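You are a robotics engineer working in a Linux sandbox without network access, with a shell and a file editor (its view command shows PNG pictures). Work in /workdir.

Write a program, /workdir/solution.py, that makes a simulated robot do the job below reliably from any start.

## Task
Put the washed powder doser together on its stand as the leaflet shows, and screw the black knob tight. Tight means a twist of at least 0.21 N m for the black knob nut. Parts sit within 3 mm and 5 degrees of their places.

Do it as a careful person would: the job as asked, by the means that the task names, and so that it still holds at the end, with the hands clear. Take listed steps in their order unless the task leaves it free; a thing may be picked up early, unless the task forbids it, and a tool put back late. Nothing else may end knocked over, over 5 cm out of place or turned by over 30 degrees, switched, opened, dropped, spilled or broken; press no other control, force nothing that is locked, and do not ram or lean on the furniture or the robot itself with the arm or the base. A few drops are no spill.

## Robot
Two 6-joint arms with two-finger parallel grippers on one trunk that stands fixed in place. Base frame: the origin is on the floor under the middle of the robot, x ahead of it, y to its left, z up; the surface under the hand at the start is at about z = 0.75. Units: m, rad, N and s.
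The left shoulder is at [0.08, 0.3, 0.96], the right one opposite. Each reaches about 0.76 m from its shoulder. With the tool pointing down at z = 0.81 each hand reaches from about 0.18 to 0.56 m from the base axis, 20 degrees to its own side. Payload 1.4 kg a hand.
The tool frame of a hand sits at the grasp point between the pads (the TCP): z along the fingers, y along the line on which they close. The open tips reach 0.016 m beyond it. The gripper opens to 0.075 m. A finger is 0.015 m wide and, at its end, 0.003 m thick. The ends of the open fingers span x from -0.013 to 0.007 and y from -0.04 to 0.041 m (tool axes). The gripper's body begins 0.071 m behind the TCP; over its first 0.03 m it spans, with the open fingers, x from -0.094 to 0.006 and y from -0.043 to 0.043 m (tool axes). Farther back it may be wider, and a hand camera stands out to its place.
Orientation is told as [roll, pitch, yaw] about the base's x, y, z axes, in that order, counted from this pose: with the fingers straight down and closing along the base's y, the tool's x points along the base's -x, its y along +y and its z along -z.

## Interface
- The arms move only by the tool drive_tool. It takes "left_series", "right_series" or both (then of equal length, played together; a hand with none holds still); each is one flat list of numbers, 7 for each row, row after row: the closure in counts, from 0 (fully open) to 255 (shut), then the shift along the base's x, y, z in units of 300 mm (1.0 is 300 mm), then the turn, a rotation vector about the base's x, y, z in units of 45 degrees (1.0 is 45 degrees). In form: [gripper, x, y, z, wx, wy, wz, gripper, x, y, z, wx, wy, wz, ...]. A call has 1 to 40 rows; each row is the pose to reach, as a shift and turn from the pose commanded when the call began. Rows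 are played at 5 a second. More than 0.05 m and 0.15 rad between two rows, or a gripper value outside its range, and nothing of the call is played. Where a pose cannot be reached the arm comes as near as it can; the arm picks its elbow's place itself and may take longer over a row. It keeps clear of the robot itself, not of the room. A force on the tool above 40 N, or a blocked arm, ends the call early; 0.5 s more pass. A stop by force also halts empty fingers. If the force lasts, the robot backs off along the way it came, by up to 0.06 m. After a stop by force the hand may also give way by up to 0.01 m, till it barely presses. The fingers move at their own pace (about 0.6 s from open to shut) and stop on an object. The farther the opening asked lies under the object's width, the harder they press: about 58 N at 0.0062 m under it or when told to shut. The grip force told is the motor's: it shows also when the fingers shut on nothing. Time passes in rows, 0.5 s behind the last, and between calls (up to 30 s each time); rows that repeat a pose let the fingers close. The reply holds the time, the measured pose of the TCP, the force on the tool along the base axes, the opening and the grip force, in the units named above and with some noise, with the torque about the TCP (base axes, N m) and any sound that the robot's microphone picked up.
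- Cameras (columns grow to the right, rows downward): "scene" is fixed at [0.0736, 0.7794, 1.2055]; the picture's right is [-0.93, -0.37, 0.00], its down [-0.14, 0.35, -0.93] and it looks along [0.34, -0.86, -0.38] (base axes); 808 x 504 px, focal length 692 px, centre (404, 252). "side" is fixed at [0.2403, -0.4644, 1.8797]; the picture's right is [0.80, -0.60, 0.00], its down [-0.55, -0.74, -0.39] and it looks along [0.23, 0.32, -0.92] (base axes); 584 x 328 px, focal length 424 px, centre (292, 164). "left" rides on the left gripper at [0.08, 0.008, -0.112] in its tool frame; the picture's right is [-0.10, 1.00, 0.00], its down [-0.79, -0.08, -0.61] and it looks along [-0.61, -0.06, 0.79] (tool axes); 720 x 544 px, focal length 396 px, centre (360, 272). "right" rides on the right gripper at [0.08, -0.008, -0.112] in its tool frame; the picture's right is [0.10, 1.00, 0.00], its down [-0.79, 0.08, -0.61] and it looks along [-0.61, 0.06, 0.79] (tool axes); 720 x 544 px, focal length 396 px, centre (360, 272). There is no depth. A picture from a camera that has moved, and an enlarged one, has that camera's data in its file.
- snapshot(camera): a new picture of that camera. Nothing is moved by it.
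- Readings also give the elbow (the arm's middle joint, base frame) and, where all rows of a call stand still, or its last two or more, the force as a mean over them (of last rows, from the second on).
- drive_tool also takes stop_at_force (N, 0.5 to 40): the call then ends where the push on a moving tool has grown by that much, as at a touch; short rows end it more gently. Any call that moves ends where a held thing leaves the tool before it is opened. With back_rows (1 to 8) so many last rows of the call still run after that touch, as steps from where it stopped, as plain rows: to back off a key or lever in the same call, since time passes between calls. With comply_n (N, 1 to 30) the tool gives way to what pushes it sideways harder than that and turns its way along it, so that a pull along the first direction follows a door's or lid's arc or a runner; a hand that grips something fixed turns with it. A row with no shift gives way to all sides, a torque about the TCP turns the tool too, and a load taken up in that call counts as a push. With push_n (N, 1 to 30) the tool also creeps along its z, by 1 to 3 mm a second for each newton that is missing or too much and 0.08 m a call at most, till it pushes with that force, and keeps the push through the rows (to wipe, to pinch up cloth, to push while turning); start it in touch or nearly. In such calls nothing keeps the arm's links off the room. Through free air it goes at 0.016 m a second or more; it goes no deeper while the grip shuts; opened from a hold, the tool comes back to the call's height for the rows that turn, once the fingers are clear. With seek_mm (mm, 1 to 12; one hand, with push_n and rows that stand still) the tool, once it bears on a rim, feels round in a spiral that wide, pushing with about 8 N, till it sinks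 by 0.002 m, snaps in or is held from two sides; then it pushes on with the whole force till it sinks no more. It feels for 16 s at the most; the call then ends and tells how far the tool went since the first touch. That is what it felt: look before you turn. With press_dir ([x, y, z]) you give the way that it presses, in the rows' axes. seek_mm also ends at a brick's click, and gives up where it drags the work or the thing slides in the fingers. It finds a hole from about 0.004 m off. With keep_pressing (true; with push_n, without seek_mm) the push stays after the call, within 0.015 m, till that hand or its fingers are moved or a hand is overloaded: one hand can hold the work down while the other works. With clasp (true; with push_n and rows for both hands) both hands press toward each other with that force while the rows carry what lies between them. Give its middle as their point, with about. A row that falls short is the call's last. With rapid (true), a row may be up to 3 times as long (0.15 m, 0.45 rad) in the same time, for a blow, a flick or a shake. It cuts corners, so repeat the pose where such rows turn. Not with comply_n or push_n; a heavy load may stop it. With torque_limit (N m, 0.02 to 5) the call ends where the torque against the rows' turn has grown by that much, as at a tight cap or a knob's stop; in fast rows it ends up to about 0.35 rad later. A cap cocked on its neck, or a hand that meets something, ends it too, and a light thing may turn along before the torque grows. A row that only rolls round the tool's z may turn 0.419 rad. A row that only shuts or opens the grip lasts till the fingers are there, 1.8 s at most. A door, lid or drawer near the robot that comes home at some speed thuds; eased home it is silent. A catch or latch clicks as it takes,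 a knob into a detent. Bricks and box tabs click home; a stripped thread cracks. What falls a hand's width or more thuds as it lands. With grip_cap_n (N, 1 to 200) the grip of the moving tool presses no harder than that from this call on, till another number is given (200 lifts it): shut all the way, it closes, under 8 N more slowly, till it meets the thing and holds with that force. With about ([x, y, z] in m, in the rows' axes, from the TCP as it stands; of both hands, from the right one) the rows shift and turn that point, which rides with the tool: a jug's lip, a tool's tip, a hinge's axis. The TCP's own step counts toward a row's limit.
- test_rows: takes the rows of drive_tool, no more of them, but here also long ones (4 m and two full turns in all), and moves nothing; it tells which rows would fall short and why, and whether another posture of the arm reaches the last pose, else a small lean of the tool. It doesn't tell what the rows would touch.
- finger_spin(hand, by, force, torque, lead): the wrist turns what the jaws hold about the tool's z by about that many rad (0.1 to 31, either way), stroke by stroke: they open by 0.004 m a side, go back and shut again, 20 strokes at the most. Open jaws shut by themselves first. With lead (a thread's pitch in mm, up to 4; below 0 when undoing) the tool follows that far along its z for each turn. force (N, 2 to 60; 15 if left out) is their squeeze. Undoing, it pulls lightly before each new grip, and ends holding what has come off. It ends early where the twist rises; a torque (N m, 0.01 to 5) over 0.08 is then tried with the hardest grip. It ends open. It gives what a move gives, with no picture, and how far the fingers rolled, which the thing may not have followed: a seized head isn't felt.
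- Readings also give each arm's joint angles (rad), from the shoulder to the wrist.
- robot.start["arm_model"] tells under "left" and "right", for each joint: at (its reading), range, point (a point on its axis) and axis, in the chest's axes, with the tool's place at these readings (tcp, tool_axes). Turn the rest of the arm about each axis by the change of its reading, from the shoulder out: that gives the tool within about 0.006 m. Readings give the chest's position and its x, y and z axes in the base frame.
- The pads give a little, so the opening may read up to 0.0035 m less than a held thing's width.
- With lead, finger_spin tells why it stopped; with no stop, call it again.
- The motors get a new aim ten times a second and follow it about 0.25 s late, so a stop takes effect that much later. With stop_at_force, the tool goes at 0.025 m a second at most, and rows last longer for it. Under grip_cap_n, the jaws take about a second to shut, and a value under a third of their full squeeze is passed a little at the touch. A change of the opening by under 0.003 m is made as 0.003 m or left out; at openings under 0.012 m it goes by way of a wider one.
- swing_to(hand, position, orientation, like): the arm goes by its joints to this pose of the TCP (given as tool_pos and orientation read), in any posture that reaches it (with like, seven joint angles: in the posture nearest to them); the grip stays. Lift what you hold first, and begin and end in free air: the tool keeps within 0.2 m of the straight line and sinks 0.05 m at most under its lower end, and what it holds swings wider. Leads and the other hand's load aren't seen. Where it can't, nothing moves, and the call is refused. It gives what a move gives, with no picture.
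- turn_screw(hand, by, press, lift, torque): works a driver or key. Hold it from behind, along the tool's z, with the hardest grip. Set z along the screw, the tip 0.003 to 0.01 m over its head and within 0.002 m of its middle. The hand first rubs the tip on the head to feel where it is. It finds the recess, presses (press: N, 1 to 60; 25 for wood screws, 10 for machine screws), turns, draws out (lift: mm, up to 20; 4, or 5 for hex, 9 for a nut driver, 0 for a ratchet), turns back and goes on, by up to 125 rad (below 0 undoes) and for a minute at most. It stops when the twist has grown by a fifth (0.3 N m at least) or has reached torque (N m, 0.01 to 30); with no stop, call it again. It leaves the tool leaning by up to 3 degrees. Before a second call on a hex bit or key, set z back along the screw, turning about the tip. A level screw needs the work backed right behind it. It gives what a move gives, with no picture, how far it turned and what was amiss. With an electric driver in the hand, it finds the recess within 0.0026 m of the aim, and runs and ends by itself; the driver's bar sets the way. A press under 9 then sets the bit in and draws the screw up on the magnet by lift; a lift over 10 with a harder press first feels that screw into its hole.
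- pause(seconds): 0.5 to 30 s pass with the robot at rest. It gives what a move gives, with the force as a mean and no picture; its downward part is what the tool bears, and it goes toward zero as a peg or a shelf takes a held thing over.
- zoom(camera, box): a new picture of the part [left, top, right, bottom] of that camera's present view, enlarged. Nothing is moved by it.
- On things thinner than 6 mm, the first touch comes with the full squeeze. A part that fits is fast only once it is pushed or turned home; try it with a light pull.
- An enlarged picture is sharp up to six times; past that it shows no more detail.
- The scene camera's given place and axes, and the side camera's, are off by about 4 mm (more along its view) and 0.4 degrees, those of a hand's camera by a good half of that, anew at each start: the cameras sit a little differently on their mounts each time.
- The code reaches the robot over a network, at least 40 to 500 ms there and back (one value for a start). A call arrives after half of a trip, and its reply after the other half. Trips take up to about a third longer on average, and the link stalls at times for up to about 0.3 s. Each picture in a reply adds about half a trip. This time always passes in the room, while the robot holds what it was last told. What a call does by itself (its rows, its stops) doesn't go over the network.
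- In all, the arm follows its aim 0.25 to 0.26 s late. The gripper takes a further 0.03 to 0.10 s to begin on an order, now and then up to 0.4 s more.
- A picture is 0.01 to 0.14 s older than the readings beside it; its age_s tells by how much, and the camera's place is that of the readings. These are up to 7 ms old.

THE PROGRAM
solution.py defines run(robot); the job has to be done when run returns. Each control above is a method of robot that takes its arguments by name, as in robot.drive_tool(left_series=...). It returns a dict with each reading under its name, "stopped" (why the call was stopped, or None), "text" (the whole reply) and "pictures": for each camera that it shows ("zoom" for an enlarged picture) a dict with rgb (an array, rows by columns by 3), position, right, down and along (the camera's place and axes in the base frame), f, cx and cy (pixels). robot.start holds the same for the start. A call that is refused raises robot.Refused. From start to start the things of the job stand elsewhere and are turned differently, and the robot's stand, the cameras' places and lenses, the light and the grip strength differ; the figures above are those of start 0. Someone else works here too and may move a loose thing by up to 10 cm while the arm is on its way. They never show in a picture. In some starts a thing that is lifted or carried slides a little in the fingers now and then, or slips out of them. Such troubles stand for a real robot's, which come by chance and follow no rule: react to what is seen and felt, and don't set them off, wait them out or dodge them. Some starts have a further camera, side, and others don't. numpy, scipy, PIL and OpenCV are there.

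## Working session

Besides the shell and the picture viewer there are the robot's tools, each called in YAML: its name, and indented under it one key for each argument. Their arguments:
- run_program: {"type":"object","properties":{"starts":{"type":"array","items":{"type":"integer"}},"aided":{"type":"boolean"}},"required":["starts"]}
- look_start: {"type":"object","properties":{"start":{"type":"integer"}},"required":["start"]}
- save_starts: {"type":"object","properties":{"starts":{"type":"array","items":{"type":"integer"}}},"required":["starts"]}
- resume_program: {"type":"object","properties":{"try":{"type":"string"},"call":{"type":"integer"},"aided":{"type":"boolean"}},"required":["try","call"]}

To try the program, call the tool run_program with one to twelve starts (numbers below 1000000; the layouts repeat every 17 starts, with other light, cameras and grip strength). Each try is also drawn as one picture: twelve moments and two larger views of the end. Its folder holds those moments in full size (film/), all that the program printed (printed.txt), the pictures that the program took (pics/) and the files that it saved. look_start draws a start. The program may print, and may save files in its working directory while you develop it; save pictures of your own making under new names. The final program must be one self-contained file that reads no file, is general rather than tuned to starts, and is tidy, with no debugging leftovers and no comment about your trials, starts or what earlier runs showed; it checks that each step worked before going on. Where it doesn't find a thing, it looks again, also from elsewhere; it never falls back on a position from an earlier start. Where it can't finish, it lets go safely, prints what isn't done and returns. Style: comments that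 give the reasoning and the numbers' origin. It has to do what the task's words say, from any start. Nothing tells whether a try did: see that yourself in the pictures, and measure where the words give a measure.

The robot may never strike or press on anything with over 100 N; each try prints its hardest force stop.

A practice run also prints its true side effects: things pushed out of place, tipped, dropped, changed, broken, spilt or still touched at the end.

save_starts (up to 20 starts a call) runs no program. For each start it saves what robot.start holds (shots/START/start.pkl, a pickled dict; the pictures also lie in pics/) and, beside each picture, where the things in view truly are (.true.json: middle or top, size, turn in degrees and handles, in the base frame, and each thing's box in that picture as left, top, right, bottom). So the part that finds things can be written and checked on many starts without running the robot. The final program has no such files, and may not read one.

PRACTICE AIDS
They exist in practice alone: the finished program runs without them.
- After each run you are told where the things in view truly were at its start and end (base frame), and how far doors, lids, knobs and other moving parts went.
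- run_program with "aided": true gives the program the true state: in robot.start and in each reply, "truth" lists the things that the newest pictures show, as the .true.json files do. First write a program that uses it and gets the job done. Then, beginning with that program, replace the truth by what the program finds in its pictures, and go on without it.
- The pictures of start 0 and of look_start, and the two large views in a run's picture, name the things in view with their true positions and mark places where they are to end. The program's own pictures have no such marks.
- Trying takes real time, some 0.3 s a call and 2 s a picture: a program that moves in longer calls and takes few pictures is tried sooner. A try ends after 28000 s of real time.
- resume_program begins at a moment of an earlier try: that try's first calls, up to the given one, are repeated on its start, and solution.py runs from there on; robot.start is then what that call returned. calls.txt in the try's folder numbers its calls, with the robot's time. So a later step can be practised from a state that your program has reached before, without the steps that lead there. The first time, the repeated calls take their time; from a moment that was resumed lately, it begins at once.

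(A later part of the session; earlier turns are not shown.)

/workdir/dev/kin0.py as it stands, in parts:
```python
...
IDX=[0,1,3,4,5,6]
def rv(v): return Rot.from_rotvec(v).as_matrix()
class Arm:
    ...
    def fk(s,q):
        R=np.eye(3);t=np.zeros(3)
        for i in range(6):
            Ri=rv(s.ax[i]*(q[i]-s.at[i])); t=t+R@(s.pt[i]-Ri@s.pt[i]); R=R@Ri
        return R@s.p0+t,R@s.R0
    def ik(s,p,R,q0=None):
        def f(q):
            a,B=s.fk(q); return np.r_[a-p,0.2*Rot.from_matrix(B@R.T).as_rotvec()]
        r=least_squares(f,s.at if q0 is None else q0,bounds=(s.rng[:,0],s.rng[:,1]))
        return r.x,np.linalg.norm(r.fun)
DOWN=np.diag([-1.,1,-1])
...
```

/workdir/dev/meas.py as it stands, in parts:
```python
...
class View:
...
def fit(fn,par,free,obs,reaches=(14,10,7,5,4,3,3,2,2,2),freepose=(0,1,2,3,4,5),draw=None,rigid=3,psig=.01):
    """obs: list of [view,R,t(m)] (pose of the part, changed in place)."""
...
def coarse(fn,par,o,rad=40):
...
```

View /tmp/a.png

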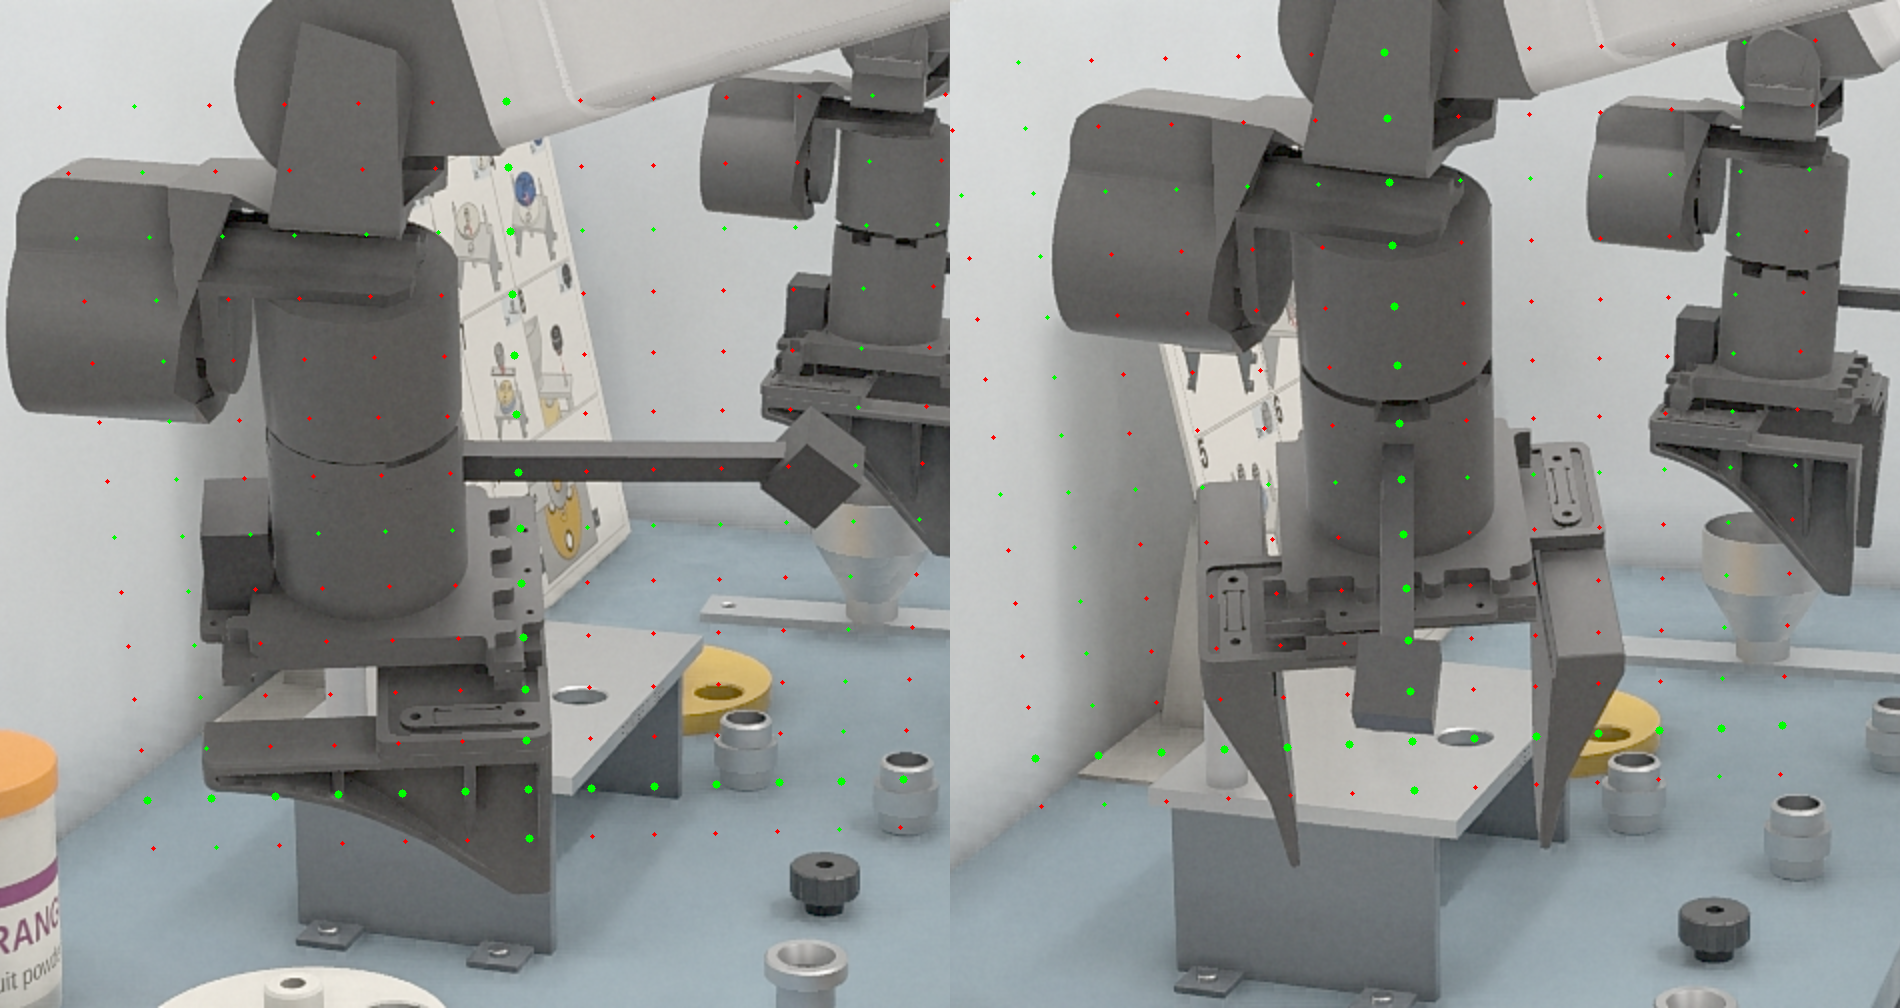

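View /tmp/b.png

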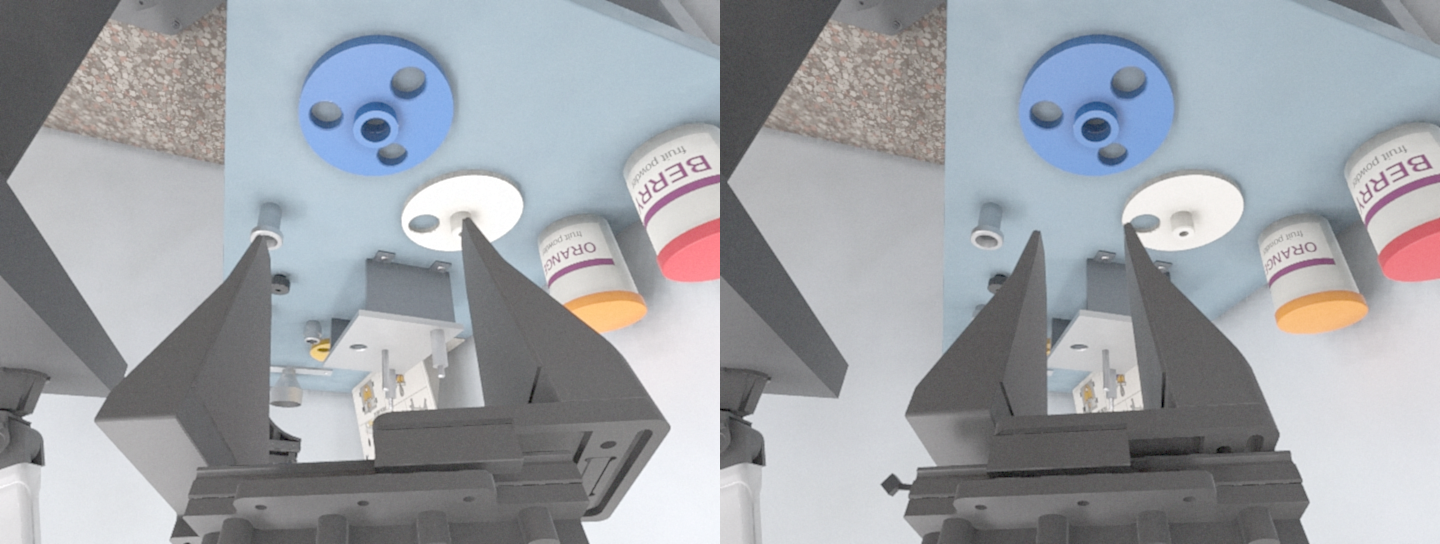

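```bash
cd /workdir/dev; cat > g2.py <<'E'
from meas import *
import meas
from kin0 import DOWN
np.set_printoptions(suppress=True,precision=1,linewidth=200)
SS=[pickle.load(open(f'../shots/{i}/start.pkl','rb')) for i in range(17)]
def tool(S,n): return Rot.from_euler('xyz',S[n+'_orientation']).as_matrix()@DOWN,np.array(S[n+'_tool_pos'])
S=SS[0];R,p=tool(S,'left');v=View(S['pictures']['left']);e=R.T@(v.p-p)*1000
def ray(u,w): return R.T@(v.R.T@np.array([(u-v.cx)/v.f,(w-v.cy)/v.f,1]))
for u,w in((258,228),(266,233),(269,265),(270,350),(268,450),(170,400),(476,211),(468,216),(468,260),(480,330),(492,408)):
    d=ray(u,w);y=-37.5 if u<360 else 37.5;print('in',u,w,e+d*(y-e[1])/d[1])
for u,w in((254,230),(235,262),(200,300),(130,365),(80,425),(478,212),(500,247),(550,290),(650,355),(702,420)):
    d=ray(u,w);print('out',u,w,e+d*(7-e[0])/d[0])
for n in('left','right'):
    print(np.array([tool(S,n)[0].T@(S['pictures'][n]['position']-tool(S,n)[1])*1000 for S in SS[:6]]).T)
a=np.hstack([SS[i]['pictures'][n]['rgb'][190:330,200:540] for i,n in((0,'left'),(3,'right'))])
Image.fromarray((255*(a/255.)**.6).astype(np.uint8)).resize((2040,420),Image.BICUBIC).save('/tmp/a.png')
E
python3 g2.py
```

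```text
in 258 228 [  9.7 -37.5   9.3]
in 266 233 [  3.2 -37.5  16.2]
in 269 265 [ -6.9 -37.5   9.3]
in 270 350 [-27.4 -37.5 -15.5]
in 268 450 [-45.9 -37.5 -43.7]
in 170 400 [ 16.9 -37.5 -66.8]
in 476 211 [14.2 37.5  0.5]
in 468 216 [ 6.8 37.5 10.2]
in 468 260 [-8.9 37.5  5.2]
in 480 330 [-21.8  37.5 -17.9]
in 492 408 [-35.6  37.5 -39.1]
out 254 230 [  7.  -40.5  12.8]
out 235 262 [  7.  -42.6  -7. ]
out 200 300 [  7.  -48.6 -25.2]
out 130 365 [  7.  -59.1 -48.5]
out 80 425 [  7.  -62.8 -64.8]
out 478 212 [ 7.  41.4 12. ]
out 500 247 [  7.   43.  -10.4]
out 550 290 [  7.   50.2 -32. ]
out 650 355 [  7.   63.  -55.4]
out 702 420 [  7.   63.6 -71.2]
[[  80.5   80.2   80.4   80.4   80.3   80.3]
 [   6.2    6.4    6.5    6.4    6.4    6.3]
 [-113.  -113.5 -113.3 -113.4 -113.4 -113.1]]
[[  79.6   79.5   79.4   79.5   79.7   79.6]
 [  -7.6   -7.6   -7.4   -7.5   -7.3   -7.4]
 [-112.6 -112.2 -112.4 -112.3 -112.6 -112.4]]
```

View /tmp/a.png

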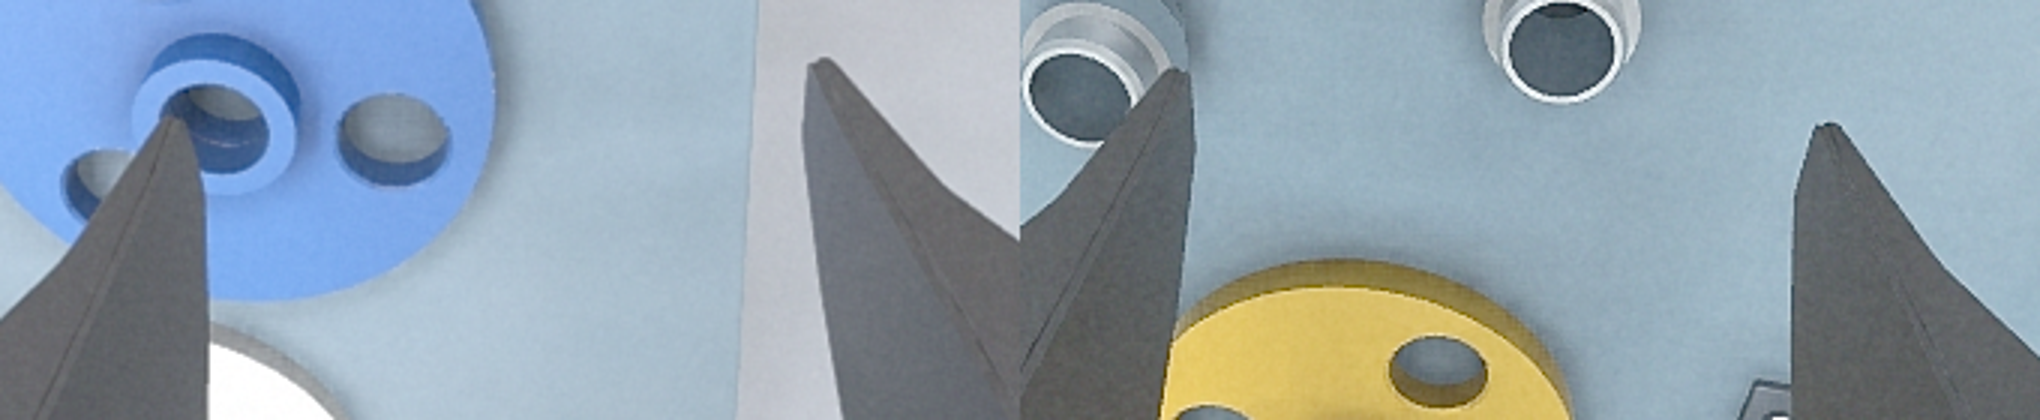

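```bash
cd /workdir/dev; cat > g3.py <<'E'
from meas import *
import meas
from kin0 import DOWN
np.set_printoptions(suppress=True,precision=1,linewidth=200)
SS=[pickle.load(open(f'../shots/{i}/start.pkl','rb')) for i in range(17)]
def tool(S,n): return Rot.from_euler('xyz',S[n+'_orientation']).as_matrix()@DOWN,np.array(S[n+'_tool_pos'])
ZI=[12,0,-12,-24,-36];ZO=[12,0,-10,-22,-36,-50]
def fn(p):
    L=[]
    for s in(-1,1):
        I=[(p[f'i{k}'],s*37.5,z) for k,z in enumerate(ZI)];O=[(7,s*(37.5+p[f'o{k}']),z) for k,z in enumerate(ZO)]
        L+=list(zip(I,I[1:]))+list(zip(O,O[1:]))+[((5,s*37.5,p['e0']),(-3,s*37.5,p['e1'])),((6,s*38,p['e2']),(6,s*40,p['e2']))]
    return L
def samples(L,eye,n=0):
    t=(np.arange(8)+.5)[:,None]/8;P=[];T=[]
    for a,b in np.array(L,float): P.append(a+(b-a)*t);T.append(np.tile((b-a)/np.linalg.norm(b-a),(8,1)))
    return np.vstack(P),np.vstack(T)
meas.samples=samples;meas.visible=lambda sh,P,eye:np.ones(len(P),bool)
par=dict(i0=-6,i1=-14,i2=-23,i3=-32,i4=-40,o0=3.2,o1=4.5,o2=5.5,o3=10,o4=16,o5=22,e0=15,e1=16,e2=14)
O=[[View(S['pictures'][n]),*tool(S,n)] for S in SS for n in('left','right')];O0=[list(o) for o in O]
for o in O: coarse(fn,par,o,10)
par,ims=fit(fn,par,list(par),O,reaches=(6,5,5,4,4,3,3,2,2,2,2),rigid=2,psig=.002,freepose=(0,1,2))
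D=np.array([np.r_[a[1].T@(o[2]-a[2])*1000] for o,a in zip(O,O0)])
for k in(0,1): print(D[k::2].mean(0),D[k::2].std(0));print(D[k::2].T)
Image.fromarray(np.hstack([ims[i][190:430,120:640] for i in(0,7)])).resize((2080,480),Image.BICUBIC).save('/tmp/a.png')
E
python3 g3.py
```

```text
i0=-9.73(0.14) i1=-19.49(0.11) i2=-26.83(0.11) i3=-35.15(0.11) i4=-43.26(0.13) o0=3.02(0.05) o1=5.17(0.04) o2=6.93(0.05) o3=11.79(0.06) o4=17.68(0.06) o5=23.45(0.06) e0=17.25(0.12) e1=17.30(0.12) e2=17.56(0.10) | med 0.18
[ 0.7 -1.5 -4.1] [2.1 1.5 2.4]
[[ 2.2  3.  -0.8  0.9  1.  -3.4  1.2  1.5 -3.  -0.   4.9  0.1 -2.3  1.5  2.1  1.8  1.4]
 [ 0.8  0.2 -1.3 -0.8 -0.4 -2.8 -2.8 -0.6 -0.3 -1.3 -2.5 -3.8 -2.4 -4.4 -2.5  1.1 -1.5]
 [-6.3 -8.6 -1.6 -3.7 -1.6 -2.4 -1.3 -7.  -2.4 -1.8 -7.7 -3.2 -6.  -1.4 -4.2 -6.2 -3.9]]
[-0.2 -0.2 -3.6] [2.3 1.5 2.8]
[[-0.1  0.8 -4.3  0.8 -1.2  1.8 -0.9  4.8  2.8 -1.3  1.6  1.  -3.3  0.9 -3.1 -0.5 -3.4]
 [ 1.1 -1.8  2.   0.6  0.2 -1.   1.2 -4.2 -1.4 -0.7  0.7 -1.   1.8 -0.8  1.6 -1.4 -0.4]
 [ 1.3 -2.9 -3.4 -6.5 -2.5 -1.1 -6.2 -9.1 -4.9 -3.5 -4.9 -2.7 -6.  -6.2  0.8 -5.1  0.9]]
```

View /tmp/a.png

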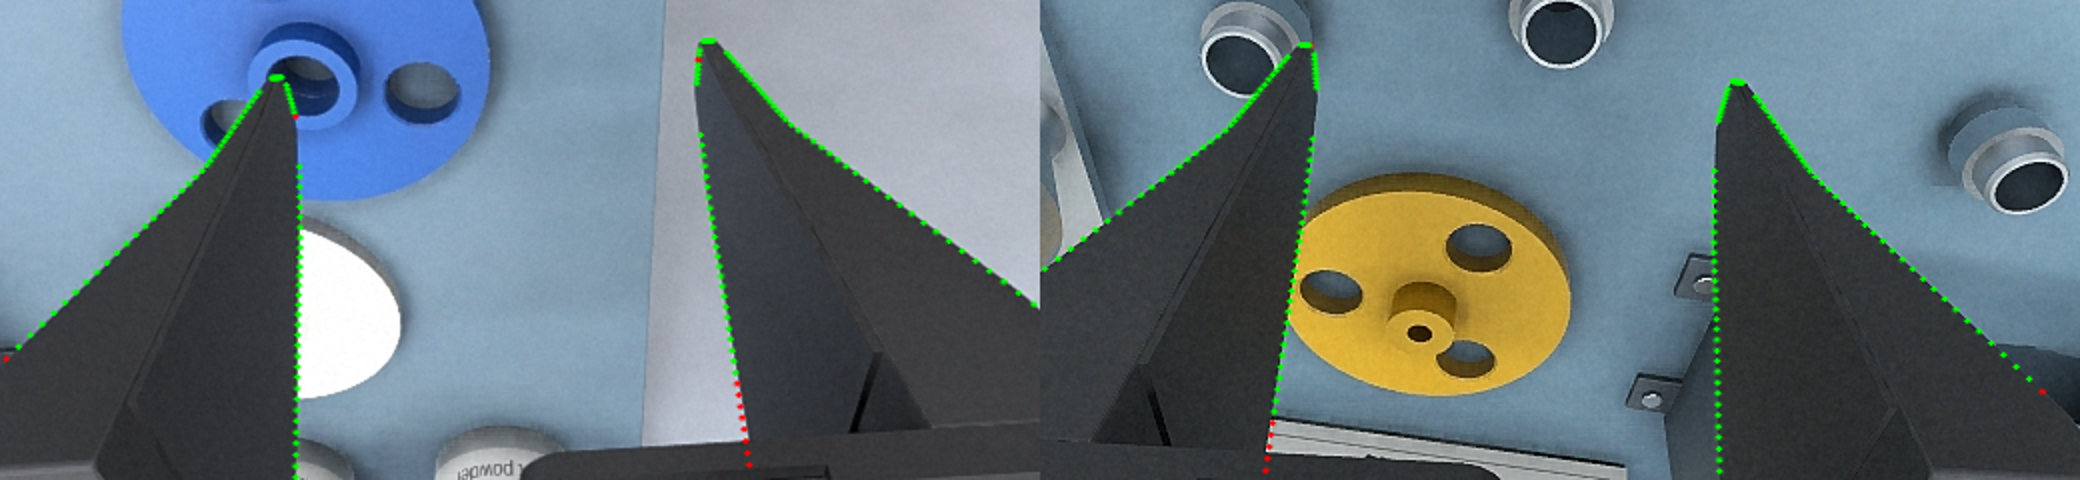

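```bash
cd /workdir/dev; cat > a4.py <<'E'
from kin0 import *
import glob
np.set_printoptions(suppress=True,precision=2,linewidth=200)
LOG=pickle.load(open('../runs/005_start0/log.pkl','rb'))
A=Arm(S,'right');E=[];T=[];Q=[]
def axes(a,q):
    R=np.eye(3);t=np.zeros(3);P=[];X=[]
    for i in range(6):
        P.append(R@a.pt[i]+t);X.append(R@a.ax[i]);Ri=rv(a.ax[i]*(q[i]-a.at[i])); t=t+R@(a.pt[i]-Ri@a.pt[i]); R=R@Ri
    return np.array(P),np.array(X),R@a.p0+t
for i,(tag,n,cp,cR,r) in enumerate(LOG[:112]):
    if n!='right' or tag=='pic':continue
    p=np.array(r[n+'_tool_pos']);R=Rot.from_euler('xyz',r[n+'_orientation']).as_matrix()@DOWN
    qr=np.array(r[n+'_joint angles'])[IDX]
    qc=A.ik(cp,cR,qr)[0];q=A.ik(p,R,qr)[0];P,X,t=axes(A,q)
    J=np.c_[np.cross(X,t-P),X];E.append(qc-q);T.append(J@np.r_[r[n+'_ft_force'],r[n+'_wrist_torque']]);Q.append(q-qr)
E=np.array(E);T=np.array(T)
for j in range(6):
    k=np.polyfit(E[:,j],T[:,j],1);print(j,k,np.corrcoef(E[:,j],T[:,j])[0,1].round(2),np.percentile(E[:,j],[5,50,95])*1000,np.percentile(T[:,j],[5,50,95]))
print(np.std(Q,0)*1000)
for n in('left','right'):
    A=Arm(S,n);D=[]
    for tag,m,cp,cR,r in LOG:
        if m==n and tag=='look':
            p,R=A.fk(np.array(r[n+'_joint angles'])[IDX]);D.append(np.r_[(p-r[n+'_tool_pos'])*1000,1000*Rot.from_matrix(R@(Rot.from_euler('xyz',r[n+'_orientation']).as_matrix()@DOWN).T).as_rotvec()])
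    print(np.mean(D,0),np.std(D,0))
E
python3 a4.py
```

```text
0 [-16.43   0.07] -0.18 [-3.57  3.05  5.87] [-0.43  0.05  0.45]
1 [21.21  0.15] 0.58 [-26.29  -4.84  15.81] [-0.73 -0.03  0.96]
2 [-64.25   0.27] -0.78 [-11.41   3.63  20.59] [-1.38 -0.07  1.49]
3 [51.49  0.32] 0.81 [-21.02  -8.83  11.22] [-1.04 -0.07  1.16]
4 [ 0.45 -0.01] 0.03 [-5.87  5.25 12.62] [-0.14 -0.01  0.14]
5 [-3.3  0. ] -0.47 [-7.15  1.97  7.62] [-0.06 -0.    0.07]
[0.69 1.01 1.84 1.66 1.18 0.82]
[ 0.1   0.13  0.15 -0.11  0.08 -0.25] [0.26 0.28 0.36 1.22 0.95 0.96]
[ 0.13  0.33  0.06  0.66 -0.27  0.04] [0.2  0.32 0.37 0.74 0.99 1.28]
```

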